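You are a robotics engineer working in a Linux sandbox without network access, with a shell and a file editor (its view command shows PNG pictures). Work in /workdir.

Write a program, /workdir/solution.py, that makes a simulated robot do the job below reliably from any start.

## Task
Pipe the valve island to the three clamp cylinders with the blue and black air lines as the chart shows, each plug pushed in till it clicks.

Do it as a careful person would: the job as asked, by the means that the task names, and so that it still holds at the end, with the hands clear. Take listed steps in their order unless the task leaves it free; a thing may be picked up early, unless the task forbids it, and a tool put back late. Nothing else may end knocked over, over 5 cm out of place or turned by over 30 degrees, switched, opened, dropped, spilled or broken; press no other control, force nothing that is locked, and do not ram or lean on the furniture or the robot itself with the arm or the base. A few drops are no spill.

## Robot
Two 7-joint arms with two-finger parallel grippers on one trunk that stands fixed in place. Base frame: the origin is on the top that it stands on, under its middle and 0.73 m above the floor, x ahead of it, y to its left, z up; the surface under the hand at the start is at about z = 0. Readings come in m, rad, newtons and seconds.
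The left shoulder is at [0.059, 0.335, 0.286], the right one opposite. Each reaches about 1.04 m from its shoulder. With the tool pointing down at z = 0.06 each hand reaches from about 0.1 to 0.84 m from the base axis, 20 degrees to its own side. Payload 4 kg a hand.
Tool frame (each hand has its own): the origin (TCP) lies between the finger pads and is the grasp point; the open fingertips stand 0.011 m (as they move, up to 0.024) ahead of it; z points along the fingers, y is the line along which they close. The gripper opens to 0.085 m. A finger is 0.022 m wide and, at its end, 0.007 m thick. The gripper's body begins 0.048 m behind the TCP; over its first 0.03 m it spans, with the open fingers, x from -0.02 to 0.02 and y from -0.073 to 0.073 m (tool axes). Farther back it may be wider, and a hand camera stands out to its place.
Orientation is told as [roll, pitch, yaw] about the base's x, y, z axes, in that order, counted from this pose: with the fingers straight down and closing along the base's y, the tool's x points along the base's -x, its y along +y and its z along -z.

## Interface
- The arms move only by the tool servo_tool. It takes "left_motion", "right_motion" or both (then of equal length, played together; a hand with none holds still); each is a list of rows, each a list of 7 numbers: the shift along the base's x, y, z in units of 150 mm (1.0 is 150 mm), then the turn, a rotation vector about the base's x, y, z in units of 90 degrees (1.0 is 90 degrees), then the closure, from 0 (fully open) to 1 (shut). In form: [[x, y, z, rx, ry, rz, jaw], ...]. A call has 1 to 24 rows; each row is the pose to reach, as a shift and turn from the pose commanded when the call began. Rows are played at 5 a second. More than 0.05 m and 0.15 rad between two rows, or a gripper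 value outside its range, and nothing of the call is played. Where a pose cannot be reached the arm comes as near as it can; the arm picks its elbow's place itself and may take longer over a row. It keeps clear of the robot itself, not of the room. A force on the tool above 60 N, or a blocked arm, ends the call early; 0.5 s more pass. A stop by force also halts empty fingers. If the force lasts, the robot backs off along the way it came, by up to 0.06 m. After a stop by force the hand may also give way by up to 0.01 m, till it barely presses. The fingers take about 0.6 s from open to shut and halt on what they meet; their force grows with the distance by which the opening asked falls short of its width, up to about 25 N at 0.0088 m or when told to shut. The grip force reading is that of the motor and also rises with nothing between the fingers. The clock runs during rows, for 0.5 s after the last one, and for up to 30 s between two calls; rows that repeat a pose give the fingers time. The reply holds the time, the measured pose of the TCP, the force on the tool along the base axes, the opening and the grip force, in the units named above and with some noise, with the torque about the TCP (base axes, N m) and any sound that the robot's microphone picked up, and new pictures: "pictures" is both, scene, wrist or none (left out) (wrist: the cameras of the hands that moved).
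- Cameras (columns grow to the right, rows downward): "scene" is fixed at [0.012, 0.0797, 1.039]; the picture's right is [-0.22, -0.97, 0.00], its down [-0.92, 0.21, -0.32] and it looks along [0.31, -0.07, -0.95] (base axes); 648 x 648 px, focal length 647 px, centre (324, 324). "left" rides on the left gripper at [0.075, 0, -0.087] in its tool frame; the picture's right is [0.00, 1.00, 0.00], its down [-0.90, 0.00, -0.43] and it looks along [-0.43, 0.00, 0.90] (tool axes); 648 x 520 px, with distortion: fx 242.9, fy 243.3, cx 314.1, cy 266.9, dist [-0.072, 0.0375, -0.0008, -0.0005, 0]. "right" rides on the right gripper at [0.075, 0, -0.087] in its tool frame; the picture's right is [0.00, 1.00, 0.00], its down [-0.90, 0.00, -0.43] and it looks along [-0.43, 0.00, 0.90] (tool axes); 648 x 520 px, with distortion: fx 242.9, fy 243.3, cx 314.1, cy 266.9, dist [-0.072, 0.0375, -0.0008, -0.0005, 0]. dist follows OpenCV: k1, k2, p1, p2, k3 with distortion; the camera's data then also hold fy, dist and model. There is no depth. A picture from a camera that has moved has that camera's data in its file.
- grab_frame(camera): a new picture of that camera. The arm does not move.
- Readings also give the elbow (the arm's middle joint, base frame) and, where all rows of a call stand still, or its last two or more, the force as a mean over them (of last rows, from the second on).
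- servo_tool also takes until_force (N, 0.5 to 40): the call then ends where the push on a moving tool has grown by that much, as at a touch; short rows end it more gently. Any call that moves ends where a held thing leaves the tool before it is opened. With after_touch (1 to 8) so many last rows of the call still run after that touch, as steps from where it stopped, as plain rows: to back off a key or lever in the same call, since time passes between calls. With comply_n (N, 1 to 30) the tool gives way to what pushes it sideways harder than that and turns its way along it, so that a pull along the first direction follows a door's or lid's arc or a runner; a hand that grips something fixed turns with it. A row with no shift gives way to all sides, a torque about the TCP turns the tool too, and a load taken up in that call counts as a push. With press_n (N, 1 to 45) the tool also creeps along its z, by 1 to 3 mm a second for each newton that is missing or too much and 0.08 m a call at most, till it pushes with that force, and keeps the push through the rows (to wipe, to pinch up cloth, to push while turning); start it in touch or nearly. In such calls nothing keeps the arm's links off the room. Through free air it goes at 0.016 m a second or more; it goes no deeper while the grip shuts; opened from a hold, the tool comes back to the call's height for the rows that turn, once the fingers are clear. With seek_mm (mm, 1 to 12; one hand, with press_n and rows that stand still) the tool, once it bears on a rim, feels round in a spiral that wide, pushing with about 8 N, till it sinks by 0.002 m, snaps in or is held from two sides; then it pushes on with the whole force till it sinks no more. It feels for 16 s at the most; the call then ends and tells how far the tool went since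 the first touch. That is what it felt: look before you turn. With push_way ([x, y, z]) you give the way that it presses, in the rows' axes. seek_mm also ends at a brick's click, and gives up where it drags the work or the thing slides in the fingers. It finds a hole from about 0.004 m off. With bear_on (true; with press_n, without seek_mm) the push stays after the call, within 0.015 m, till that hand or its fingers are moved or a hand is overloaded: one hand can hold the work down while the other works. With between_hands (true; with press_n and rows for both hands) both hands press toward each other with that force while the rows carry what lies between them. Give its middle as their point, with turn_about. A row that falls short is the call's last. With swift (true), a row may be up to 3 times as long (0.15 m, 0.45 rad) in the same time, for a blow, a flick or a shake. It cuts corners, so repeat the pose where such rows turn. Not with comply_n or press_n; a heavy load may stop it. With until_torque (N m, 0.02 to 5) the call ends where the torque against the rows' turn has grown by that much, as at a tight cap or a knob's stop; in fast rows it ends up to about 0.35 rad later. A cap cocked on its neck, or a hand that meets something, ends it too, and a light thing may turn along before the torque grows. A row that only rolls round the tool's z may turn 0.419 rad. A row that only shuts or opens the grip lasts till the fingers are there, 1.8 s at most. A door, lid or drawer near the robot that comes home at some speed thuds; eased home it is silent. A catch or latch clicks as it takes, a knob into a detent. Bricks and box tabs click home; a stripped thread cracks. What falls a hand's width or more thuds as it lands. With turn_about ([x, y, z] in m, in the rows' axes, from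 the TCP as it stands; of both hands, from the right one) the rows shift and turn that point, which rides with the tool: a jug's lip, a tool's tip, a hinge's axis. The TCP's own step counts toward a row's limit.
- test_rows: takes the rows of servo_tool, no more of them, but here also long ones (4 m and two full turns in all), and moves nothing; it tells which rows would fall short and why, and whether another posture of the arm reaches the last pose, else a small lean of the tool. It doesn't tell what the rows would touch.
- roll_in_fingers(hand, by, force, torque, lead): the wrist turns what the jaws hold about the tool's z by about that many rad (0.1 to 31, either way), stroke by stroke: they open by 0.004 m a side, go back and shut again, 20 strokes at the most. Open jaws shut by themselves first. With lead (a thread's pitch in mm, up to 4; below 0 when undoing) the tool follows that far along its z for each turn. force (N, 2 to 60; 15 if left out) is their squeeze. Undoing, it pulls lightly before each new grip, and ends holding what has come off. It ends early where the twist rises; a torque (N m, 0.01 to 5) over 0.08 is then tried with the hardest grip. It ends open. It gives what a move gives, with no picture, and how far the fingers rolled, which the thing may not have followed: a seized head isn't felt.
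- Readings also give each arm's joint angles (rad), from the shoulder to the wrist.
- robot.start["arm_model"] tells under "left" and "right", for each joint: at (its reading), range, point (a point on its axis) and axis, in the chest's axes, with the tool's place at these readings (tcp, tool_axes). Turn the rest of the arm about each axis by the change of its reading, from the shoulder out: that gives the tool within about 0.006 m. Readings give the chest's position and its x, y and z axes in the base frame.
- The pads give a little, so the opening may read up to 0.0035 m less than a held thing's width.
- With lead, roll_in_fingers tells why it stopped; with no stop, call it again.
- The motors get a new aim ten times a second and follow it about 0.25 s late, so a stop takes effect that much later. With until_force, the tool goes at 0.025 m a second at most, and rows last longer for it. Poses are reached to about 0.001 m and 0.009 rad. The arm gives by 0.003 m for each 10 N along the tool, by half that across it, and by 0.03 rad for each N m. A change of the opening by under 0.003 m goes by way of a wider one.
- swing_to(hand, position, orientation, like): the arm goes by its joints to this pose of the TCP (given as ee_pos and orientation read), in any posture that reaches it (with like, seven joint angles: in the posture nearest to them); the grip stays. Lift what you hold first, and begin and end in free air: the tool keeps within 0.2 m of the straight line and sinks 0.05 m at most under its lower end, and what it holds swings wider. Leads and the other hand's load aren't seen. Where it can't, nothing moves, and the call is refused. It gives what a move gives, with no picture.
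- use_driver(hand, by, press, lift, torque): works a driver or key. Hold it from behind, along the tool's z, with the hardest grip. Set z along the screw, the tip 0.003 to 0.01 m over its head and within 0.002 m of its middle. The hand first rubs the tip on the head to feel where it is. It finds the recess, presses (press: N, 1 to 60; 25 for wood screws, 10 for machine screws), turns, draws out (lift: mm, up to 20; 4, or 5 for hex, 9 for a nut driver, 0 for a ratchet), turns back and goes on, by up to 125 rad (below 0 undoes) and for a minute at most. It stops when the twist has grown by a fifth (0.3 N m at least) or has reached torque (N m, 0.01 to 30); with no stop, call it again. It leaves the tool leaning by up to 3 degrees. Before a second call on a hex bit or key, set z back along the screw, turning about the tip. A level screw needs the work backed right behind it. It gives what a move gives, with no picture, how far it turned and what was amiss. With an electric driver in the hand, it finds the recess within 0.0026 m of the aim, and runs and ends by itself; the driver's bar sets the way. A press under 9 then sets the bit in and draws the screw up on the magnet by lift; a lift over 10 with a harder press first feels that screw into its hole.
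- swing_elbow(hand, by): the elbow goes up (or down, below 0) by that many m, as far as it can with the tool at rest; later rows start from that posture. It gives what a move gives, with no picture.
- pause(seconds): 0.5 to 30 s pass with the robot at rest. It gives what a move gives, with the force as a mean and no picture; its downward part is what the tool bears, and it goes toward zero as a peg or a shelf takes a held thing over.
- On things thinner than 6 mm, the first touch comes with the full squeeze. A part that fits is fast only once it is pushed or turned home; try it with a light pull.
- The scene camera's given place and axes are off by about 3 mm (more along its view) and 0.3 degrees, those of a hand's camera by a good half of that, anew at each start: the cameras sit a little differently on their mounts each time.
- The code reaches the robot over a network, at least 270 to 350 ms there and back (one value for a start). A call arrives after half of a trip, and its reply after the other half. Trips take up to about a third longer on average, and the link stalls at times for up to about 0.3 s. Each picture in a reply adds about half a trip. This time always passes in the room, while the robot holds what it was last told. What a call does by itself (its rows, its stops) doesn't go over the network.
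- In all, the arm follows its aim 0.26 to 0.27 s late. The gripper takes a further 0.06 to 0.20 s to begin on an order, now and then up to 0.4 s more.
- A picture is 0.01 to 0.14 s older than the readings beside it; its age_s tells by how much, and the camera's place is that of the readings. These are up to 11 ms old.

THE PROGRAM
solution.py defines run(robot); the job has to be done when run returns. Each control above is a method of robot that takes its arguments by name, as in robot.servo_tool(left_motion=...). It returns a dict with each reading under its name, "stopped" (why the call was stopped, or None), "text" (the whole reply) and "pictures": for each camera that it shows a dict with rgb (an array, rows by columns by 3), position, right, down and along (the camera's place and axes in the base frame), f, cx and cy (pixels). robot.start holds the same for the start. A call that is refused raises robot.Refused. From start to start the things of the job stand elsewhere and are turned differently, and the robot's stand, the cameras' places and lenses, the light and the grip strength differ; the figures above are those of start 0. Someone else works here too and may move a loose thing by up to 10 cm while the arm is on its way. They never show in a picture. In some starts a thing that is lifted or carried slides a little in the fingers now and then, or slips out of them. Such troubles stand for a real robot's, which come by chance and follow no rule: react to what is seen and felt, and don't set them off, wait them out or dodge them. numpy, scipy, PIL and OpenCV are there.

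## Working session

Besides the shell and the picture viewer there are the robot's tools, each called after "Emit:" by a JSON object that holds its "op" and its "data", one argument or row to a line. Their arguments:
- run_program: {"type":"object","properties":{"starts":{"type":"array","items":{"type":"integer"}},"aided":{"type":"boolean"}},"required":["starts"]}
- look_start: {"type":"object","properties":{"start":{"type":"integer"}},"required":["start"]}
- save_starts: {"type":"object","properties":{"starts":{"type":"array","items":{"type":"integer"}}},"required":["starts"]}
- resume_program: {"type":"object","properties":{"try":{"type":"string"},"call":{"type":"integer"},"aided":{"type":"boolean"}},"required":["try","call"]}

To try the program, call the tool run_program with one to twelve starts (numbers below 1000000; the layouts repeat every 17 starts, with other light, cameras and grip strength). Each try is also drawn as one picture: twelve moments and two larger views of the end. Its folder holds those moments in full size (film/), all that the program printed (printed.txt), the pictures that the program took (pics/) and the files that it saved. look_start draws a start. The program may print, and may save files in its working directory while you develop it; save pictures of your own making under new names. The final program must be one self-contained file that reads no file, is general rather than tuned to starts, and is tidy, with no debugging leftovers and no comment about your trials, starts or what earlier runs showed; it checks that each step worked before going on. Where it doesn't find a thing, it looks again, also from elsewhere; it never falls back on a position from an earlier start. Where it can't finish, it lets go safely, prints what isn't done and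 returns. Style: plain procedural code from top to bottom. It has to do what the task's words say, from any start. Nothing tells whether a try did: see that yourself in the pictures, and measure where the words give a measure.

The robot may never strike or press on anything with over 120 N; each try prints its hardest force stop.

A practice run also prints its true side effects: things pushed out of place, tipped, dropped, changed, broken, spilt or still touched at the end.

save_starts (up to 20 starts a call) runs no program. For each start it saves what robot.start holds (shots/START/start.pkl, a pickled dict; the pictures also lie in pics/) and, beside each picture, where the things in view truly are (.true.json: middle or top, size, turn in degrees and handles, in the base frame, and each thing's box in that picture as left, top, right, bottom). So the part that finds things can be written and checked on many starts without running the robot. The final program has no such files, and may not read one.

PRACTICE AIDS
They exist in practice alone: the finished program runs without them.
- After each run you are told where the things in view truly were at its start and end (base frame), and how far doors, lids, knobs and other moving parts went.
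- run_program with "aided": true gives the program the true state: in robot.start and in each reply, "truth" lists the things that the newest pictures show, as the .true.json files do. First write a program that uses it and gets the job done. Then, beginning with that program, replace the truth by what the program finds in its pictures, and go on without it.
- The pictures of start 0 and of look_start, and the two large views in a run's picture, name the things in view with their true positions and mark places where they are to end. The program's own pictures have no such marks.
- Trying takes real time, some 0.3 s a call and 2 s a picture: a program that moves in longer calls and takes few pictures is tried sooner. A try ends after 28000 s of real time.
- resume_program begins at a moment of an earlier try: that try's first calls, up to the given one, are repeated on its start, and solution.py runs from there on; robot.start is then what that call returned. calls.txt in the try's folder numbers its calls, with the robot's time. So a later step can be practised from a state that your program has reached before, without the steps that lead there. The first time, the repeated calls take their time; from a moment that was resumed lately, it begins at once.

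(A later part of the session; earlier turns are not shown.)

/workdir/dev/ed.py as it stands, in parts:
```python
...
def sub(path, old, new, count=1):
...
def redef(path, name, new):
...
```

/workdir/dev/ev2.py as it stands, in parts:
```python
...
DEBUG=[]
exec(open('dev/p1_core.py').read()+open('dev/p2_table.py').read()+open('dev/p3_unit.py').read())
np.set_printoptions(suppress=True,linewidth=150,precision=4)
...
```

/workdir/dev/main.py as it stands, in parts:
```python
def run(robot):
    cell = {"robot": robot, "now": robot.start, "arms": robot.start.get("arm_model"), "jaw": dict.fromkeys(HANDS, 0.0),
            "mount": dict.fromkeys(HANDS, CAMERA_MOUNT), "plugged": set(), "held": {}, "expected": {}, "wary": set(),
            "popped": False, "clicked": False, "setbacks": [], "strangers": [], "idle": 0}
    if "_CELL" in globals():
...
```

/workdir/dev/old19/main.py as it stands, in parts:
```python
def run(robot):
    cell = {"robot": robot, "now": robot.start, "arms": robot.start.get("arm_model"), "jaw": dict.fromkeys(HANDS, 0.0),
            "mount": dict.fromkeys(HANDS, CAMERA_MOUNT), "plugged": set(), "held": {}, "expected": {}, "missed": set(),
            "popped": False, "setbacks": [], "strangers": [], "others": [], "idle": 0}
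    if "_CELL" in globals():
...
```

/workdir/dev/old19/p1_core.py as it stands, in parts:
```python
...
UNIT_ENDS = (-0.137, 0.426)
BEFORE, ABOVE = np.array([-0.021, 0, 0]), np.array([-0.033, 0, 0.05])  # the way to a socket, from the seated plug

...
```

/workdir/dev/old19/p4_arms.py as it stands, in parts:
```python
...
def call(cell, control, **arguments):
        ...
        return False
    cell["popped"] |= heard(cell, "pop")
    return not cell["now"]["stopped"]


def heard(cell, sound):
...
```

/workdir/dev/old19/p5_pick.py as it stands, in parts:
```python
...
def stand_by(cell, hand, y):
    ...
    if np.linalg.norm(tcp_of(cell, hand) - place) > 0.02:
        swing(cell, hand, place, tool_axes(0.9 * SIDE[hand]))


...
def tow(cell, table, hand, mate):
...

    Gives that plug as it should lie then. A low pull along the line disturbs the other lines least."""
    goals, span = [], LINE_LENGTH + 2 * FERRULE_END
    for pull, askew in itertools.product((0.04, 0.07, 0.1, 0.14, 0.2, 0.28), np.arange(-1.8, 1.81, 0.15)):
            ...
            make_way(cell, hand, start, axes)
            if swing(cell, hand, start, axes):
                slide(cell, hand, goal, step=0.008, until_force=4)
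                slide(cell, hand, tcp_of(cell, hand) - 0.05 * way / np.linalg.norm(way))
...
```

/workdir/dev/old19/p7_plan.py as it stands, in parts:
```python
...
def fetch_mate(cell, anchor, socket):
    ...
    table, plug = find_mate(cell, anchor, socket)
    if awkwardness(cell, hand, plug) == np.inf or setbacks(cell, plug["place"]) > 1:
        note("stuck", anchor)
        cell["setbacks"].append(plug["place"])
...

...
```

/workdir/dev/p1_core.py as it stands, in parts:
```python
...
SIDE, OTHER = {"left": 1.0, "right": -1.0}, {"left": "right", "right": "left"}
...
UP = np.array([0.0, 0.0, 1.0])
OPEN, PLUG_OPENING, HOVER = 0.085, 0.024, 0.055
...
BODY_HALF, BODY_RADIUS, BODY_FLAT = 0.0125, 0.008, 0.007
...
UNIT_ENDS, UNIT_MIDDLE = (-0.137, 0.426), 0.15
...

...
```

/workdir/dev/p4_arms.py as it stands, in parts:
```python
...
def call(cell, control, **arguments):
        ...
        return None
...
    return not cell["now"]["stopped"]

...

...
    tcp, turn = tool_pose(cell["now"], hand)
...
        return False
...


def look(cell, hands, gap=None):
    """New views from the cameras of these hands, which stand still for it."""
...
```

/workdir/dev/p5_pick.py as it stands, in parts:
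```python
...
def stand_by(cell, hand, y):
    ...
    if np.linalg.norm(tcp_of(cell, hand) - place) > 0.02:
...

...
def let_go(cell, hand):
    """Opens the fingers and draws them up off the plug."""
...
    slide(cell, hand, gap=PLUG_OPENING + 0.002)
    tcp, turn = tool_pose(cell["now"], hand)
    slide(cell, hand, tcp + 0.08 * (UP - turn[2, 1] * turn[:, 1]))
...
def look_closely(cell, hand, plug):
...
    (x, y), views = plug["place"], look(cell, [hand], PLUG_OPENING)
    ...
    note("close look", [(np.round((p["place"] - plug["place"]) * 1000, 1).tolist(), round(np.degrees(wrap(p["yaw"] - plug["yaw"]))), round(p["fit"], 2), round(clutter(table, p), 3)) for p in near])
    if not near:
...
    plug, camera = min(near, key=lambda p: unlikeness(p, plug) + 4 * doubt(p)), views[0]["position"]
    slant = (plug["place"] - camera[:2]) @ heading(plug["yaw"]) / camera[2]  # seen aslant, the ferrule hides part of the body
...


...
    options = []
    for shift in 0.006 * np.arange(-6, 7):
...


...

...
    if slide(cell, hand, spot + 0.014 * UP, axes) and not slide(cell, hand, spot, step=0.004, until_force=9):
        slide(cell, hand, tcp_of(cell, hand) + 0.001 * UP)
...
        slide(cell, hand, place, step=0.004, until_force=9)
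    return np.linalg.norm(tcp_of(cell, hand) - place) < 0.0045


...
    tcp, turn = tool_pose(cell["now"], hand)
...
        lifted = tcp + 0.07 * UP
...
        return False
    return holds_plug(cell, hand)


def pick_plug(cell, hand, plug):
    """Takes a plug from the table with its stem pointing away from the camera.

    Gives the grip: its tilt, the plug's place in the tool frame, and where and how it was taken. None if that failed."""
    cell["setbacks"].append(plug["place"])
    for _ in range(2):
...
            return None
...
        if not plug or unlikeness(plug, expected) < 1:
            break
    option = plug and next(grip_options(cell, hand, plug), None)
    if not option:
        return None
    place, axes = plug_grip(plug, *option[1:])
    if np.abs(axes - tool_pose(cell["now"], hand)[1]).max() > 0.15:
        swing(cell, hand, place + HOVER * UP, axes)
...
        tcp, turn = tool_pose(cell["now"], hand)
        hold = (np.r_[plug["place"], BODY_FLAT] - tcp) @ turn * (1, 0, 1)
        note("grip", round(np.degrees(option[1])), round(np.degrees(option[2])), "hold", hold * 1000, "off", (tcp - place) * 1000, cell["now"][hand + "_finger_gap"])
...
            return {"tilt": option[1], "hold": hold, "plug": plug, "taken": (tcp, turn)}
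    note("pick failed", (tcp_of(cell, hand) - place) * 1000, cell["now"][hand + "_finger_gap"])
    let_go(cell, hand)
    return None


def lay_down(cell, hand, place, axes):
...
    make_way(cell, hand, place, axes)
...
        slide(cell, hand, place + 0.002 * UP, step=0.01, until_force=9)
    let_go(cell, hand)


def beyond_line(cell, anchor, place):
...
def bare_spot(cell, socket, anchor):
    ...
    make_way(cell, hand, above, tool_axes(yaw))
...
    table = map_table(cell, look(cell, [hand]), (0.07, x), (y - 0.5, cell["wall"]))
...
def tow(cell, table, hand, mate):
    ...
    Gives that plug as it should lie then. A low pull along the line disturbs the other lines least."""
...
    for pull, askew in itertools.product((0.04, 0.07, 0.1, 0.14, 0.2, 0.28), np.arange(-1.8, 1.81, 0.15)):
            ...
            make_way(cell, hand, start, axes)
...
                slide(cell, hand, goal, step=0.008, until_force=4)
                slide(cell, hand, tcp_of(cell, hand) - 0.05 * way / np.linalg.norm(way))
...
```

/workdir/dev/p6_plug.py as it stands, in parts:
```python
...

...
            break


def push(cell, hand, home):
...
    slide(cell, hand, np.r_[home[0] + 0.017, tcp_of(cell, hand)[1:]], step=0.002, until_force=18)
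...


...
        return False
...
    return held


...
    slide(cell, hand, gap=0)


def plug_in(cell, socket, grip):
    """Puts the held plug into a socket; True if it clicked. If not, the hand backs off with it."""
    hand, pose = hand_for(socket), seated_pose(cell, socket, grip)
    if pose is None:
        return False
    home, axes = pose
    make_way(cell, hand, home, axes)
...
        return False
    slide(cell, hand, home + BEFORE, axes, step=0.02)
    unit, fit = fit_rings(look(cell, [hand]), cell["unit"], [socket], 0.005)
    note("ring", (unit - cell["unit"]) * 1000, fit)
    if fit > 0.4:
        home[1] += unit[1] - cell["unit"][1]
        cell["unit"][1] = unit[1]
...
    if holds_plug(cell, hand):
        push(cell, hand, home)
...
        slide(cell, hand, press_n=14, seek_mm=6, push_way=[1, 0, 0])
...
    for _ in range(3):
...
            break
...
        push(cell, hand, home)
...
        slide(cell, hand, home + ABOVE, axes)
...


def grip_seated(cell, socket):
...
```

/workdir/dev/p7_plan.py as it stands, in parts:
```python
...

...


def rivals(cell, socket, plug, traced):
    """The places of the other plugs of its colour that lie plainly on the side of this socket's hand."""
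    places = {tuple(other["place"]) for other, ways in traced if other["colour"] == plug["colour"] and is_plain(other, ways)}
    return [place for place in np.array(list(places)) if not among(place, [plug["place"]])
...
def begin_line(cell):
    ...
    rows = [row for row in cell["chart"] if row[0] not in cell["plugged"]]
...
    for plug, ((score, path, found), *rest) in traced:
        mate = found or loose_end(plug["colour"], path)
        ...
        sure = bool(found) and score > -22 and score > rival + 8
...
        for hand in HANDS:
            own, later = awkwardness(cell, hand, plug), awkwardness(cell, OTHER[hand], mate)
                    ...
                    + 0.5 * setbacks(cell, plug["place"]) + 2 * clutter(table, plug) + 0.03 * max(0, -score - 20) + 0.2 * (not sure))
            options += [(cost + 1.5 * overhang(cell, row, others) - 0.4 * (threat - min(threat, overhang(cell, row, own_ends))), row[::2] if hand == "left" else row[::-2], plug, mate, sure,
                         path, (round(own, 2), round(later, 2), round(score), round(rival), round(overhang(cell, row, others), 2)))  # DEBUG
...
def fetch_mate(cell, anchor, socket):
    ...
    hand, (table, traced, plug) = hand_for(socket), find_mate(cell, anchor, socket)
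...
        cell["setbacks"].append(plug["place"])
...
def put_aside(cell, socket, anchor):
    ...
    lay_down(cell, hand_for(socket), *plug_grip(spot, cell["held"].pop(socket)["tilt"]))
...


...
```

View /workdir/v/a.png

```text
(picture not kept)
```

```bash
cd /workdir; grep "seek_mm" runs/023_start16/log.txt | sed 's/.*g0/g0/' | cut -c1-200 | head -4; python3 - <<'EOF'
exec(open('/workdir/dev/ed.py').read())
sub('p1_core.py','np.array([-0.021, 0, 0])','np.array([-0.025, 0, 0])')
sub('p4_arms.py','''    cell["popped"] |= heard(cell, "pop")
''','''    cell["popped"] |= "pop" in str(cell["now"].get("heard"))
    cell["clicked"] |= "snap" in str(cell["now"].get("heard"))
''')
redef('p4_arms.py','heard','')
sub('p4_arms.py','''def look(cell''','''def carry(cell, hand, place, axes):
    """Like swing; but with a plug taken from among other tubes the hand feels its way, and stops if one of them pulls."""
    tcp, turn = tool_pose(cell["now"], hand)
    if hand in cell["wary"] and line_is_clear(cell, hand, place, turn) and not slide(cell, hand, place, until_force=3):
        note("snag", hand, tcp_of(cell, hand))
        slide(cell, hand, tcp_of(cell, hand) + 0.2 * (tcp - place))
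        return False
    return swing(cell, hand, place, axes)


def look(cell''')
sub('p5_pick.py','        swing(cell, hand, place, tool_axes(0.9 * SIDE[hand]))','        carry(cell, hand, place, tool_axes(0.9 * SIDE[hand]))')
sub('p5_pick.py','''    slide(cell, hand, gap=PLUG_OPENING + 0.002)
''','''    cell["wary"].discard(hand)
    slide(cell, hand, gap=PLUG_OPENING + 0.002)
''')
redef('p5_pick.py','press_flat','')
redef('p5_pick.py','landing','''
def landings(table, plug):
    """(clutter, shift) for the places along a plug's axis where the fingers may go down, the best first."""
    options = []
    for shift in 0.006 * np.arange(-6, 7):
        spot = dict(plug, place=plug["place"] + shift * heading(plug["yaw"]))
        options.append((clutter(table, spot, along=range(-19, 10, 2)) + 0.4 * abs(shift) + 0.015 * bool(shift), shift))
    return sorted(options)
''')
redef('p5_pick.py','go_down','''
def go_down(cell, hand, table, plug, place, axes):
    """Brings the open fingers down astride a plug; True if they got there.

    If a tube lies across it, they land beside that and push it away along the plug."""
    spots = [place + np.r_[shift * heading(plug["yaw"]), 0] for _, shift in landings(table, plug)]
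    spot = next((spot for spot in spots if all(has_room(cell, hand, spot + rise * UP, axes, PLUG_OPENING) for rise in (0, HOVER))), place)
    note("landing", [round(1000 * landings(table, plug)[0][0])])
    if slide(cell, hand, spot + 0.014 * UP, axes) and not slide(cell, hand, spot, step=0.004, until_force=9):
        slide(cell, hand, tcp_of(cell, hand) + 0.001 * UP)
    if np.linalg.norm((tcp_of(cell, hand) - place)[:2]) > 0.0018:
        slide(cell, hand, place, step=0.004, until_force=9)
    return np.linalg.norm(tcp_of(cell, hand) - place) < 0.0045


def lift_plug(cell, hand, table, plug):
    """Lifts a gripped plug a little backwards, out from under a tube on its stem; True if it came up freely."""
    tcp, turn = tool_pose(cell["now"], hand)
    lifted = tcp + 0.07 * UP - np.r_[0.02 * heading(plug["yaw"]), 0]
    if not line_is_clear(cell, hand, lifted, turn):
        lifted = tcp + 0.07 * UP
    beside, ahead = clutter(table, plug, range(11, 21, 3), range(-25, 26, 3)), clutter(table, plug, range(0, 16, 3), range(31, 44, 3))
    note("crowd", beside, ahead)
    if cell["plugged"] and max(beside, ahead) > 0.015:
        cell["wary"].add(hand)
    if not slide(cell, hand, lifted, step=0.02, **{"until_force": 4} if hand in cell["wary"] else {}):
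        slide(cell, hand, tcp + 0.005 * UP, until_force=9)
        return False
    return holds_plug(cell, hand)
''')
sub('p5_pick.py','''    """The plug as seen from just above it, with the map around it; None if it isn't there."""''','''    """The map around a plug as seen from just above it, and the plug on it; None if it isn't there."""''')
sub('p5_pick.py','''    if not near:
        return None
''','''    if not near:
        return table, None
''')
sub('p5_pick.py','''    return dict(plug, place=plug["place"] - 0.003 * slant * abs(slant) * heading(plug["yaw"]), table=table)''','''    return table, dict(plug, place=plug["place"] - 0.003 * slant * abs(slant) * heading(plug["yaw"]))''')
redef('p5_pick.py','pick_plug','''
def pick_plug(cell, hand, plug):
    """Takes a plug from the table with its stem pointing away from the camera.

    Gives the grip: its tilt, the plug's place in the tool frame, and where and how it was taken. None if that failed."""
    cell["setbacks"].append(plug["place"])
    for _ in range(2):
        if not hover_over(cell, hand, plug):
            return None
        expected, (table, plug) = plug, look_closely(cell, hand, plug)
        if not plug or unlikeness(plug, expected) < 1:
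            break
    option = plug and next(grip_options(cell, hand, plug), None)
    if not option:
        return None
    place, axes = plug_grip(plug, *option[1:])
    if np.abs(axes - tool_pose(cell["now"], hand)[1]).max() > 0.15:
        swing(cell, hand, place + HOVER * UP, axes)
    if go_down(cell, hand, table, plug, place, axes) and slide(cell, hand, gap=0) and holds_plug(cell, hand):
        tcp, turn = tool_pose(cell["now"], hand)
        hold = (np.r_[plug["place"], BODY_FLAT] - tcp) @ turn * (1, 0, 1)
        note("grip", round(np.degrees(option[1])), round(np.degrees(option[2])), "hold", hold * 1000, "off", (tcp - place) * 1000, cell["now"][hand + "_finger_gap"])
        if lift_plug(cell, hand, table, plug):
            return {"tilt": option[1], "hold": hold, "plug": plug, "taken": (tcp, turn)}
    note("pick failed", (tcp_of(cell, hand) - place) * 1000, cell["now"][hand + "_finger_gap"])
    let_go(cell, hand)
    return None
''')
redef('p5_pick.py','lay_down','''
def lay_down(cell, hand, place, axes):
    """Lays the held plug down with the tool in this pose or, if it doesn't get there, where it is."""
    make_way(cell, hand, place, axes)
    if holds_plug(cell, hand) and not carry(cell, hand, place + HOVER * UP, axes):
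        tcp, axes = tool_pose(cell["now"], hand)
        place = np.r_[min(tcp[0], cell["unit"][0] - 0.09), tcp[1], 0.04]
    if holds_plug(cell, hand) and line_is_clear(cell, hand, place + 0.002 * UP, axes):
        slide(cell, hand, place + 0.002 * UP, step=0.01, until_force=9)
    let_go(cell, hand)
''')
sub('p5_pick.py','    swing(cell, hand, above, tool_axes(yaw))','    carry(cell, hand, above, tool_axes(yaw))')
sub('p5_pick.py','goals, span = [], LINE_LENGTH + 2 * FERRULE_END','goals, span = [], LINE_LENGTH + 0.005')
sub('p5_pick.py','''            if swing(cell, hand, start, axes):
                slide(cell, hand, goal''','''            if carry(cell, hand, start, axes):
                slide(cell, hand, goal''')

redef('p6_plug.py','line_up','''
def line_up(cell, hand, home, axes):
    """Edges towards a socket till the TCP is within a hair of the line to home."""
    for back in (0.021, 0.0185, 0.016):
        slide(cell, hand, home - (back, 0, 0), axes)
        if np.abs(tcp_of(cell, hand) - home)[1:].max() < 0.0008:
            break
''')
redef('p6_plug.py','push','''
def push(cell, hand, home):
    """Pushes the held plug towards its seat till it is stopped."""
    slide(cell, hand, np.r_[home[0] + 0.017, tcp_of(cell, hand)[1:]], step=0.002, until_force=18)
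    note("depth", (tcp_of(cell, hand) - home) * 1000, cell["now"][hand + "_ft_force"], cell["now"][hand + "_finger_gap"], cell["clicked"])


def stem_is_in(cell, hand, home):
    """Whether the held plug's stem is in the socket: then it can't be moved sideways."""
    tcp = tcp_of(cell, hand)
    if tcp[0] < home[0] - 0.007:
        return False
    held = not slide(cell, hand, tcp + (0, 0.005 if tcp[1] < home[1] else -0.005, 0), step=0.001, until_force=3)
    note("wiggle", held, (tcp_of(cell, hand) - tcp) * 1000, cell["now"][hand + "_ft_force"])
    return held


def ease_grip(cell, hand, home, axes):
    """Lets a plug that is part way in lie straight in loosened fingers; takes it farther back if they have met the socket."""
    x = tcp_of(cell, hand)[0]
    slid = x > home[0] + 0.003
    slide(cell, hand, gap=0.019 if slid else min(cell["now"][hand + "_finger_gap"] - 0.0015, 0.0135))
    slide(cell, hand, np.r_[home[0] - 0.001 if slid else x, home[1:]], axes, step=0.002, until_force=15)
    slide(cell, hand, gap=0)
''')
redef('p6_plug.py','plug_in','''
def plug_in(cell, socket, grip):
    """Puts the held plug into a socket; True if it clicked. If not, the hand backs off with it."""
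    hand, pose = hand_for(socket), seated_pose(cell, socket, grip)
    if pose is None:
        return False
    home, axes = pose
    make_way(cell, hand, home, axes)
    if not (carry(cell, hand, home + ABOVE, axes) and holds_plug(cell, hand)):
        return False
    slide(cell, hand, home + BEFORE, axes, step=0.02)
    unit, fit = fit_rings(look(cell, [hand]), cell["unit"], [socket], 0.005)
    note("ring", (unit - cell["unit"]) * 1000, fit)
    if fit > 0.4:
        home[1] += unit[1] - cell["unit"][1]
        cell["unit"][1] = unit[1]
    line_up(cell, hand, home, axes)
    cell["clicked"] = False
    if holds_plug(cell, hand):
        push(cell, hand, home)
    if not cell["clicked"] and holds_plug(cell, hand) and tcp_of(cell, hand)[0] < home[0] - 0.005:
        slide(cell, hand, press_n=14, seek_mm=6, push_way=[1, 0, 0])
        note("seek depth", (tcp_of(cell, hand) - home) * 1000, cell["clicked"])
    for _ in range(3):
        if cell["clicked"] or not (holds_plug(cell, hand) and stem_is_in(cell, hand, home)):
            break
        ease_grip(cell, hand, home, axes)
        push(cell, hand, home)
    if not cell["clicked"]:
        slide(cell, hand, tcp_of(cell, hand) + BEFORE, step=0.01)
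        slide(cell, hand, home + ABOVE, axes)
    return cell["clicked"]
''')
sub('p7_plan.py','''        others = [other["place"] for other, _ in traced if other["fit"] > PLAIN_FIT and not among(other["place"], [plug["place"], mate["place"]])]
''','''        own_ends = [plug["place"], mate["place"]]
        others = [place for place in ends if not among(place, own_ends)]
        threat = min(1.5, sum(overhang(cell, row, own_ends) for row in rows))
''')
sub('p7_plan.py','''    options = []
    for plug, ((score''','''    ends, options = [plug["place"] for plug, ways in traced if is_plain(plug, ways)], []
    for plug, ((score''')
sub('p7_plan.py','''            options += [(cost + 0.3 * overhang(cell, row, others),''','''            options += [(cost + 1.5 * overhang(cell, row, others) - 0.4 * (threat - min(threat, overhang(cell, row, own_ends))),''')
sub('p7_plan.py','''def rivals(''','''def is_plain(plug, ways):
    """Whether this is surely a plug: by its looks, or because its tube leads to a plain one."""
    score, _, other = ways[0]
    return plug["fit"] > PLAIN_FIT or (score > -18 and other is not None and other["fit"] > PLAIN_FIT)


def rivals(''')
sub('p7_plan.py','''for other, _ in traced if other["colour"] == plug["colour"] and other["fit"] > PLAIN_FIT}''','''for other, ways in traced if other["colour"] == plug["colour"] and is_plain(other, ways)}''')
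sub('p7_plan.py','''    if awkwardness(cell, hand, plug) == np.inf or setbacks(cell, plug["place"]) > 1:
        note("stuck", anchor)''','''    buried = landings(table, plug)[0][0] / 0.03 if cell["plugged"] and anchor in cell["held"] and cell["idle"] < 6 else 0
    if awkwardness(cell, hand, plug) == np.inf or setbacks(cell, plug["place"]) + buried > 1.4:
        note("stuck", anchor, buried)''')
sub('p7_plan.py','''    cell["expected"][socket] = spot
''','''    cell["expected"][socket] = dict(spot, place=tcp_of(cell, hand_for(socket))[:2])
''')
sub('main.py','"missed": set(),\n            "popped": False,','"wary": set(),\n            "popped": False, "clicked": False,')
EOF
sed -i "s/'lay','wipe')/'lay','wiggle','snag')/; s/1 if l\[0:3\] in('tow','lay','stu') else 4/1 if l[0:3] in('tow','lay','stu','sna') else 2 if l[0]=='w' else 4/" dev/story.py
dev/build.sh dev/main.py; grep -n "heard(\|missed" solution.py; python3 - <<'EOF'
import ast,builtins
t=ast.parse(open('/workdir/solution.py').read())
names={n.id for n in ast.walk(t) if isinstance(n,ast.Name) and isinstance(n.ctx,ast.Store)}|{n.name for n in ast.walk(t) if isinstance(n,(ast.FunctionDef,ast.ClassDef))}|{a.arg for n in ast.walk(t) if isinstance(n,ast.arguments) for a in n.args+[x for x in (n.vararg,n.kwarg) if x]}|set(dir(builtins))
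print({n.id for n in ast.walk(t) if isinstance(n,ast.Name)}-names)
EOF
```

```text
g0.0159 e-0.24 STOP row 1 (right hand): it sank and bears again, or is held from {'the right tool went since the first touch': [0.0076, 0.0004, 0.0041]}
g0.0161 e-0.25 STOP row 1 (right hand): it sank and bears again, or is held from {'the right tool went since the first touch': [0.0144, -0.0002, -0.0029], 'heard': 'snap'}
g0.0149 e-0.26 STOP row 1 (right hand): it sank and bears again, or is held from {'the right tool went since the first touch': [0.0123, 0.0008, 0.0059]}
g0.0142 e-0.26 STOP row 1 (right hand): it sank and bears again, or is held from {'the right tool went since the first touch': [0.0114, 0.0002, -0.0043]}
1257 solution.py
{'cv2', 'e', '_tm', 'Rotation', '_pk', 'itertools', '_CELL', 'np'}
```

```bash
cd /workdir; ls; wc -l solution.py dev/*.py; ls runs | tail -5
```

```text
__pycache__
data
dev
pics
runs
shots
solution.py
start0
v
  1257 solution.py
    47 dev/base.py
    32 dev/cam.py
    14 dev/closeups.py
     8 dev/d0.py
    17 dev/d1.py
    37 dev/d2.py
    17 dev/d3.py
    24 dev/d4.py
    18 dev/d5.py
    23 dev/d6.py
    59 dev/debug.py
    26 dev/e1.py
    11 dev/e2.py
    17 dev/e3.py
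    10 dev/ed.py
    39 dev/ev1.py
    15 dev/ev10.py
    34 dev/ev11.py
    18 dev/ev2.py
    21 dev/ev3.py
    26 dev/ev4.py
    23 dev/ev5.py
    18 dev/ev6.py
    24 dev/ev7.py
    19 dev/ev8.py
    25 dev/ev9.py
    18 dev/grips.py
    17 dev/held.py
    28 dev/lib.py
    25 dev/main.py
    34 dev/mkdata.py
    17 dev/mont.py
   132 dev/p1_core.py
   149 dev/p2_table.py
   105 dev/p3_unit.py
   164 dev/p4_arms.py
   253 dev/p5_pick.py
   146 dev/p6_plug.py
   224 dev/p7_plan.py
    13 dev/pics.py
    21 dev/probe1.py
    46 dev/probe2.py
    35 dev/rings.py
    33 dev/story.py
    33 dev/topv.py
    30 dev/x1.py
    84 dev/x2.py
    82 dev/x3.py
    34 dev/x4.py
    16 dev/x5.py
  3618 total
021_start1
021_start14
021_start16
022_start16
023_start16
```

```bash
cd /workdir; cat dev/p1_core.py dev/p4_arms.py
```

```text
import itertools

import cv2
import numpy as np
from scipy.spatial.transform import Rotation

HANDS = ("left", "right")
SIDE, OTHER = {"left": 1.0, "right": -1.0}, {"left": "right", "right": "left"}
DOWN = np.diag([-1.0, 1.0, -1.0])
UP = np.array([0.0, 0.0, 1.0])
OPEN, PLUG_OPENING, HOVER = 0.085, 0.024, 0.055
CAMERA_MOUNT = np.array([0.075, 0.0, -0.0875])
SHOULDER, WRIST = np.array([0.06, 0.335, 0.286]), 0.31

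# A plug: hex body, a stem in front and a ferrule behind. Its place is the middle of the body.
BODY_HALF, BODY_RADIUS, BODY_FLAT = 0.0125, 0.008, 0.007
STEM_END, FERRULE_END = 0.0255, 0.0195
GRIP_BACK = 0.005  # gripped this far behind its middle, it clicks before the fingers meet the socket
FAINT_FIT, PLAIN_FIT = 0.45, 0.68
LINE_LENGTH, TRACE_STEP = 0.495, 0.005
COLOURS = ("blue", "black")

# The unit, measured from the mouths of its sockets (x) and the middle of cylinder B (y).
SOCKET_Z, RING_RADIUS = 0.042, 0.0063
CAP_Z, CAP_BACK = 0.099, 0.019
CHART_FOOT, CHART_LEAN = 0.026, np.radians(30)
SOCKET_Y = {str(n + 1): 0.378 - 0.037 * n for n in range(6)}
SOCKET_Y.update({f"{name} {port}": y + dy for name, y in zip("ABC", (0.087, 0.0, -0.087))
                 for port, dy in (("OUT", 0.0185), ("IN", -0.0185))})
UNIT_ENDS, UNIT_MIDDLE = (-0.137, 0.426), 0.15
BEFORE, ABOVE = np.array([-0.025, 0, 0]), np.array([-0.033, 0, 0.05])  # the way to a socket, from the seated plug

RANDOM = np.random.default_rng(0)


# ---------------------------------------------------------------- geometry

def heading(yaw):
    return np.stack([np.cos(yaw), np.sin(yaw)], axis=-1)


def wrap(angle):
    return (angle + np.pi) % (2 * np.pi) - np.pi


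def tool_axes(yaw=0.0, tilt=0.0, lean=0.0):
    """Fingers down, the camera on the side opposite to yaw. The wrist tilts to the camera's side and leans to its right."""
    return Rotation.from_euler("yxz", [-tilt, lean, yaw]).as_matrix() @ DOWN


def tool_pose(reply, hand):
    return np.array(reply[hand + "_ee_pos"]), Rotation.from_euler("xyz", reply[hand + "_orientation"]).as_matrix() @ DOWN


def refine(score, start, spread, rounds=9):
    """Maximises score, which rates many parameter rows at once, with a shrinking cloud of samples."""
    best, spread = np.array(start, float), np.array(spread, float)
    for _ in range(rounds):
        cloud = best + spread * RANDOM.uniform(-1, 1, (240, len(best)))
        cloud[0] = best
        best = cloud[np.argsort(score(cloud))[-4:]].mean(axis=0)
        spread = spread * 0.62
    return best, float(score(best[None])[0])


def project(view, points):
    local = (np.asarray(points) - view["position"]) @ view["axes"].T
    depth = np.maximum(local[..., 2], 1e-3)
    x, y = local[..., 0] / depth, local[..., 1] / depth
    k1, k2, p1, p2, k3 = view["dist"]
    r2 = x * x + y * y
    gain = 1 + r2 * (k1 + r2 * (k2 + r2 * k3))
    u = x * gain + 2 * p1 * x * y + p2 * (r2 + 2 * x * x)
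    v = y * gain + p1 * (r2 + 2 * y * y) + 2 * p2 * x * y
    return np.stack([view["cx"] + view["f"] * u, view["cy"] + view["fy"] * v], axis=-1)


def sample(image, pixels):
    """Bilinear samples of image at an array (n, m, 2) of (column, row)."""
    return cv2.remap(image, pixels.astype(np.float32), None, cv2.INTER_LINEAR, borderMode=cv2.BORDER_REPLICATE)


def make_view(reply, hand, mount):
    picture = reply["pictures"][hand]
    tcp, turn = tool_pose(reply, hand)
    return {"rgb": picture["rgb"].astype(np.float32), "tcp": tcp, "turn": turn, "position": tcp + turn @ mount,
            "axes": np.array([picture["right"], picture["down"], picture["along"]]),
            "f": picture["f"], "fy": picture.get("fy", picture["f"]), "cx": picture["cx"], "cy": picture["cy"],
            "dist": picture.get("dist", np.zeros(5)), "gap": reply[hand + "_finger_gap"]}


def finger_reach(gap):
    """How far the fingertips stand ahead of the TCP at this opening."""
    return np.sqrt(0.0571 ** 2 - (gap / 2 - 0.0049) ** 2) - 0.0326


def in_sight(view, pixels):
    """Which pixels lie inside the picture and beside the gripper."""
    half, tip = view["gap"] / 2, finger_reach(view["gap"])
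    marks = np.array([[0.012, half, tip], [-0.011, half - 0.002, tip], [-0.011, half, tip - 0.035], [0, 0, tip]])
    near, far, root, middle = project(view, view["tcp"] + marks @ view["turn"].T)
    column, row = pixels[..., 0], pixels[..., 1]
    between = (np.abs(column - middle[0]) < far[0] - middle[0]) & (row < root[1])
    return (column > 1) & (column < view["rgb"].shape[1] - 2) & (row > 1) & ((row < near[1] - 2) | between)


def edge_points(edges, count=8, offset=0.0005):
    """Points just inside and just outside straight edges, each given as (from, to, outward)."""
    start, end, outward = np.array(edges, float).transpose(1, 0, 2)[:, :, None]
    on = start + (end - start) * np.linspace(0, 1, count)[:, None]
    return (on - offset * outward).reshape(-1, 3), (on + offset * outward).reshape(-1, 3)


def fit_mount(views):
    """The camera's place on the hand, from the outline of the open fingertips in some of its pictures."""
    view = views[-1]
    bright = np.log(cv2.GaussianBlur(np.max([v["rgb"].mean(axis=2) for v in views], axis=0), (0, 0), 0.8) + 20)
    half, edges = view["gap"] / 2, []
    for s in (-1, 1):
        edges += [([0.0085, s * (half + 0.001), 0.011], [0.0085, s * (half + 0.006), 0.011], [0.6, 0, 0.8]),
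                  ([0.0085, s * (half + 0.001), 0.011], [0.0085, s * (half + 0.006), 0.011], [0.6, 0, 0.8]),
                  ([0.006, s * half, 0.011], [-0.006, s * half, 0.011], [0, -s, 0]),
                  ([-0.0107, s * half, 0.005], [-0.0107, s * half, -0.018], [0, -s, 0])]
    inside, outside = edge_points(edges)

    def score(mounts):
        seen = [sample(bright, project(view, view["position"] + (points - mounts[:, None]) @ view["turn"].T))
                for points in (inside, outside)]
        return np.tanh(3 * (seen[1] - seen[0])).mean(axis=1) + 2 * (seen[1] - seen[0]).mean(axis=1)

    tries = [refine(score, CAMERA_MOUNT, [0.005, 0.005, 0.006], 11) for _ in range(4)]
    return max(tries, key=lambda t: t[1])[0]


# ---------------------------------------------------------------- room for the arms

def hand_outline(gap):
    """Points on the gripper and the wrist, and last six on the camera, in the tool frame."""
    half, tip = gap / 2, finger_reach(gap)
    profile = np.array([(0.011, half + 0.0075, tip), (0.011, half + 0.0075, tip - 0.035), (0.0135, half + 0.031, tip - 0.051),
                        (0.014, 0.064 + half / 5, -0.066), (0.04, 0.045, -0.085), (0.05, 0.05, -0.14), (0.05, 0.05, -0.3)])
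    corners = np.linspace(profile[:-1], profile[1:], 4).reshape(-1, 3)
    camera = np.array([(0.102, 0.026, -0.085), (0.055, 0.026, -0.07), (0.11, 0.026, -0.11)])
    return np.vstack([corners * (x, y, 1) for x in (-1, 0, 1) for y in (-1, 1)] + [camera, camera * (1, -1, 1)])


def clearance(cell, points):
    """The least distance from each set of points to the unit, its plugs, the chart, the wall and the robot's feet."""
    x, y = cell["unit"]
    boxes = [((x, y - 0.115, 0.033), (1, y + 0.388, 0.051)),
             ((x + 0.004, y + UNIT_ENDS[0], -1), (1, y + UNIT_ENDS[1], 0.008)),
             ((x + 0.009, y - 0.126, -1), (1, y + 0.41, 0.088)),
             ((x + CAP_BACK, y - 0.121, -1), (1, y + 0.121, CAP_Z)),
             ((-1, cell["wall"], -1), (1, 2, 2)), ((-1, -0.06, -1), (0.105, 0.06, 0.08)), ((-1, -0.06, -1), (0.07, 0.1, 2))]
    boxes += [((x + CHART_FOOT + z * np.tan(CHART_LEAN), y - 0.095, -1), (1, y + 0.34, z + 0.03))
              for z in np.arange(0.05, 0.31, 0.03)]
    boxes += [(socket_place(cell, socket) - (0.033, 0.008, 0.008), socket_place(cell, socket) + (0, 0.008, 0.008))
              for socket in cell["plugged"]]
    low, high = np.array(boxes).transpose(1, 0, 2)
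    outside = np.maximum(low - points[..., None, :], points[..., None, :] - high)
    to_boxes = np.linalg.norm(outside.clip(0), axis=-1) + outside.max(axis=-1).clip(None, 0)
    to_feet = np.hypot(points[..., 0] - SHOULDER[0], np.abs(points[..., 1]) - SHOULDER[1]) - 0.055
    return np.minimum(to_boxes.min(axis=-1), to_feet).min(axis=-1)


def has_room(cell, hand, place, axes, gap, margin=0.003):
    """Whether the hand fits there and the wrist is neither too near its shoulder nor too far."""
    if not 0.254 < np.linalg.norm(place - WRIST * axes[:, 2] - SHOULDER * (1, SIDE[hand], 1)) < 0.7:
        return False
    outline = place + hand_outline(gap) @ axes.T
    return outline[-6:, 2].min() > 0.018 and clearance(cell, outline) > margin


def arm_frames(cell, hand, angles):
    """For rows of joint angles: a point on each joint, each joint's axis, the TCP and the tool's axes."""
    model = cell["arms"][hand]
    turn, shift = np.tile(np.eye(3), (len(angles), 1, 1)), np.tile(cell["now"]["chest position"], (len(angles), 1))
    points, spins = [], []
    for angle, at, axis, point in zip(angles.T, model["at"], np.array(model["axis"]), np.array(model["point"])):
        points.append(turn @ point + shift)
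        spins.append(turn @ axis)
        turn = turn @ Rotation.from_rotvec(np.outer(angle - at, axis)).as_matrix()
        shift = points[-1] - turn @ point
    return np.stack(points, axis=1), np.stack(spins, axis=1), turn @ model["tcp"] + shift, turn @ np.transpose(model["tool_axes"])


def postures(cell, hand, place, axes):
    """Joint angles that put the tool there, the most comfortable first."""
    now = np.array(cell["now"][hand + "_joint angles"])
    angles = RANDOM.uniform([-1.5, 0, -1.5, 1, -1, 0.5, -3], [1.5, 1, 1.5, 2.3, 1, 1.6, 3], (90, 7))
    angles[:10] = now + RANDOM.normal(0, 0.1, (10, 7))
    for _ in range(22):
        points, spins, tcp, turn = arm_frames(cell, hand, angles)
        miss = np.hstack([place - tcp, 0.3 * Rotation.from_matrix(axes @ turn.transpose(0, 2, 1)).as_rotvec()])
        effect = np.concatenate([np.cross(spins, tcp[:, None] - points), 0.3 * spins], axis=2)
        step = (effect @ np.linalg.solve(effect.transpose(0, 2, 1) @ effect + 1e-4 * np.eye(6), miss[..., None]))[..., 0]
        angles = wrap(angles + step / np.maximum(1, 2 * np.abs(step).max(axis=1, keepdims=True)))
    low, high = np.transpose(cell["arms"][hand]["range"])
    margin, elbow = np.minimum(angles - low, high - angles), points[:, 3]
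    usable = (np.linalg.norm(miss, axis=1) < 0.001) & (margin.min(axis=1) > 0.04) & (elbow[:, 2] > 0.45)
    usable &= (elbow[:, 1] < cell["wall"] - 0.085) & (SIDE[hand] * elbow[:, 1] > 0.03)
    cost = (8 * ((0.4 - margin).clip(0) ** 2).sum(axis=1) + 0.1 * np.abs(angles - now).sum(axis=1) - 3 * elbow[:, 2]
            + 6 * (elbow[:, 1] - cell["wall"] + 0.14).clip(0) + 3 * (0.2 - SIDE[hand] * elbow[:, 1]).clip(0)
            + 2 * (np.abs(angles[:, 0]) - 1.3).clip(0))
    return [angles[n] for n in np.argsort(cost) if usable[n]]


def swing_is_clear(cell, hand, posture):
    """Whether the hand and the elbow stay clear while the joints go evenly to this posture."""
    way = np.linspace(cell["now"][hand + "_joint angles"], posture, 16)
    points, _, tcp, turn = arm_frames(cell, hand, way)
    outline = tcp[:, None] + hand_outline(cell["now"][hand + "_finger_gap"]) @ turn.transpose(0, 2, 1)
    room, elbow = clearance(cell, outline), points[:, 3, 1]
    return (room.min() > min(0.03, room[0] - 0.002, room[-1] - 0.002) and tcp[:, 2].min() > min(tcp[[0, -1], 2]) - 0.02
            and elbow.max() < max(cell["wall"] - 0.075, elbow[0] + 0.002))


def line_is_clear(cell, hand, place, axes):
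    """Whether the hand stays clear on the straight way to this pose."""
    (tcp, turn), gap = tool_pose(cell["now"], hand), cell["now"][hand + "_finger_gap"]
    spin = Rotation.from_matrix(axes @ turn.T).as_rotvec()
    return all(has_room(cell, hand, tcp + part * (place - tcp), Rotation.from_rotvec(part * spin).as_matrix() @ turn, gap, 0.002)
               for part in np.linspace(0.1, 1, 10))


# ---------------------------------------------------------------- moves

def call(cell, control, **arguments):
    """Runs one of the robot's controls: True if it went through, False if it was stopped, None if it was refused."""
    try:
        cell["now"] = getattr(cell["robot"], control)(**arguments)
    except cell["robot"].Refused:
        return None
    cell["popped"] |= "pop" in str(cell["now"].get("heard"))
    cell["clicked"] |= "snap" in str(cell["now"].get("heard"))
    return not cell["now"]["stopped"]


def tcp_of(cell, hand):
    return tool_pose(cell["now"], hand)[0]


def is_at(cell, hand, place, axes):
    tcp, turn = tool_pose(cell["now"], hand)
    return np.linalg.norm(tcp - place) < 0.006 and np.abs(turn - axes).max() < 0.05


def slide(cell, hand, place=None, axes=None, gap=None, step=0.03, rest=0, **options):
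    """Moves the tool in a straight line and the fingers to an opening; True if nothing stopped it."""
    if gap is not None:
        cell["jaw"][hand] = float(np.clip(1 - gap / OPEN, 0, 1))
    tcp, turn = tool_pose(cell["now"], hand)
    shift = np.zeros(3) if place is None else place - tcp
    spin = np.zeros(3) if axes is None else Rotation.from_matrix(axes @ turn.T).as_rotvec()
    count = int(np.clip(np.ceil(max(np.linalg.norm(shift) / step, np.linalg.norm(spin) / 0.13)), 1, 24 - rest))
    rows = [[*map(float, np.r_[shift / 0.15, spin / (np.pi / 2)] * n / count), cell["jaw"][hand]] for n in range(1, count + 1)]
    return call(cell, "servo_tool", **{hand + "_motion": rows + rows[-1:] * rest, "pictures": "none", **options})


def swing(cell, hand, place, axes, splits=2):
    """Takes the tool to a pose in free air by the joints, in a posture of our choosing; True if it got there."""
    options, tcp = postures(cell, hand, place, axes), tcp_of(cell, hand)
    orientation = Rotation.from_matrix(axes @ DOWN).as_euler("xyz").tolist()
    for posture in [p for p in options[:10] if swing_is_clear(cell, hand, p)][:2]:
        went = call(cell, "swing_to", hand=hand, position=place.tolist(), orientation=orientation, like=posture.tolist())
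        if went is not None:
            return went
    if not options:
        return False
    if not splits:
        return line_is_clear(cell, hand, place, axes) and slide(cell, hand, place, axes) and is_at(cell, hand, place, axes)
    halfway = (np.array(cell["now"][hand + "_joint angles"]) + options[0]) / 2
    middle = (tcp + place) / 2
    middle = np.array([np.clip(middle[0], 0.3, cell["unit"][0] - 0.1), middle[1], max(middle[2] + 0.02, 0.13)])
    ahead = -arm_frames(cell, hand, halfway[None])[3][0, :, 0]
    return (swing(cell, hand, middle, tool_axes(np.arctan2(ahead[1], ahead[0])), splits - 1)
            and swing(cell, hand, place, axes, splits - 1))


def carry(cell, hand, place, axes):
    """Like swing; but with a plug taken from among other tubes the hand feels its way, and stops if one of them pulls."""
    tcp, turn = tool_pose(cell["now"], hand)
    if hand in cell["wary"] and line_is_clear(cell, hand, place, turn) and not slide(cell, hand, place, until_force=3):
        note("snag", hand, tcp_of(cell, hand))
        slide(cell, hand, tcp_of(cell, hand) + 0.2 * (tcp - place))
        return False
    return swing(cell, hand, place, axes)


def look(cell, hands, gap=None):
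    """New views from the cameras of these hands, which stand still for it."""
    if gap is not None:
        cell["jaw"].update(dict.fromkeys(hands, 1 - gap / OPEN))
    rows = {hand + "_motion": [[0.0] * 6 + [cell["jaw"][hand]]] for hand in hands}
    call(cell, "servo_tool", pictures="wrist", **rows)
    return [make_view(cell["now"], hand, cell["mount"][hand]) for hand in hands]
```

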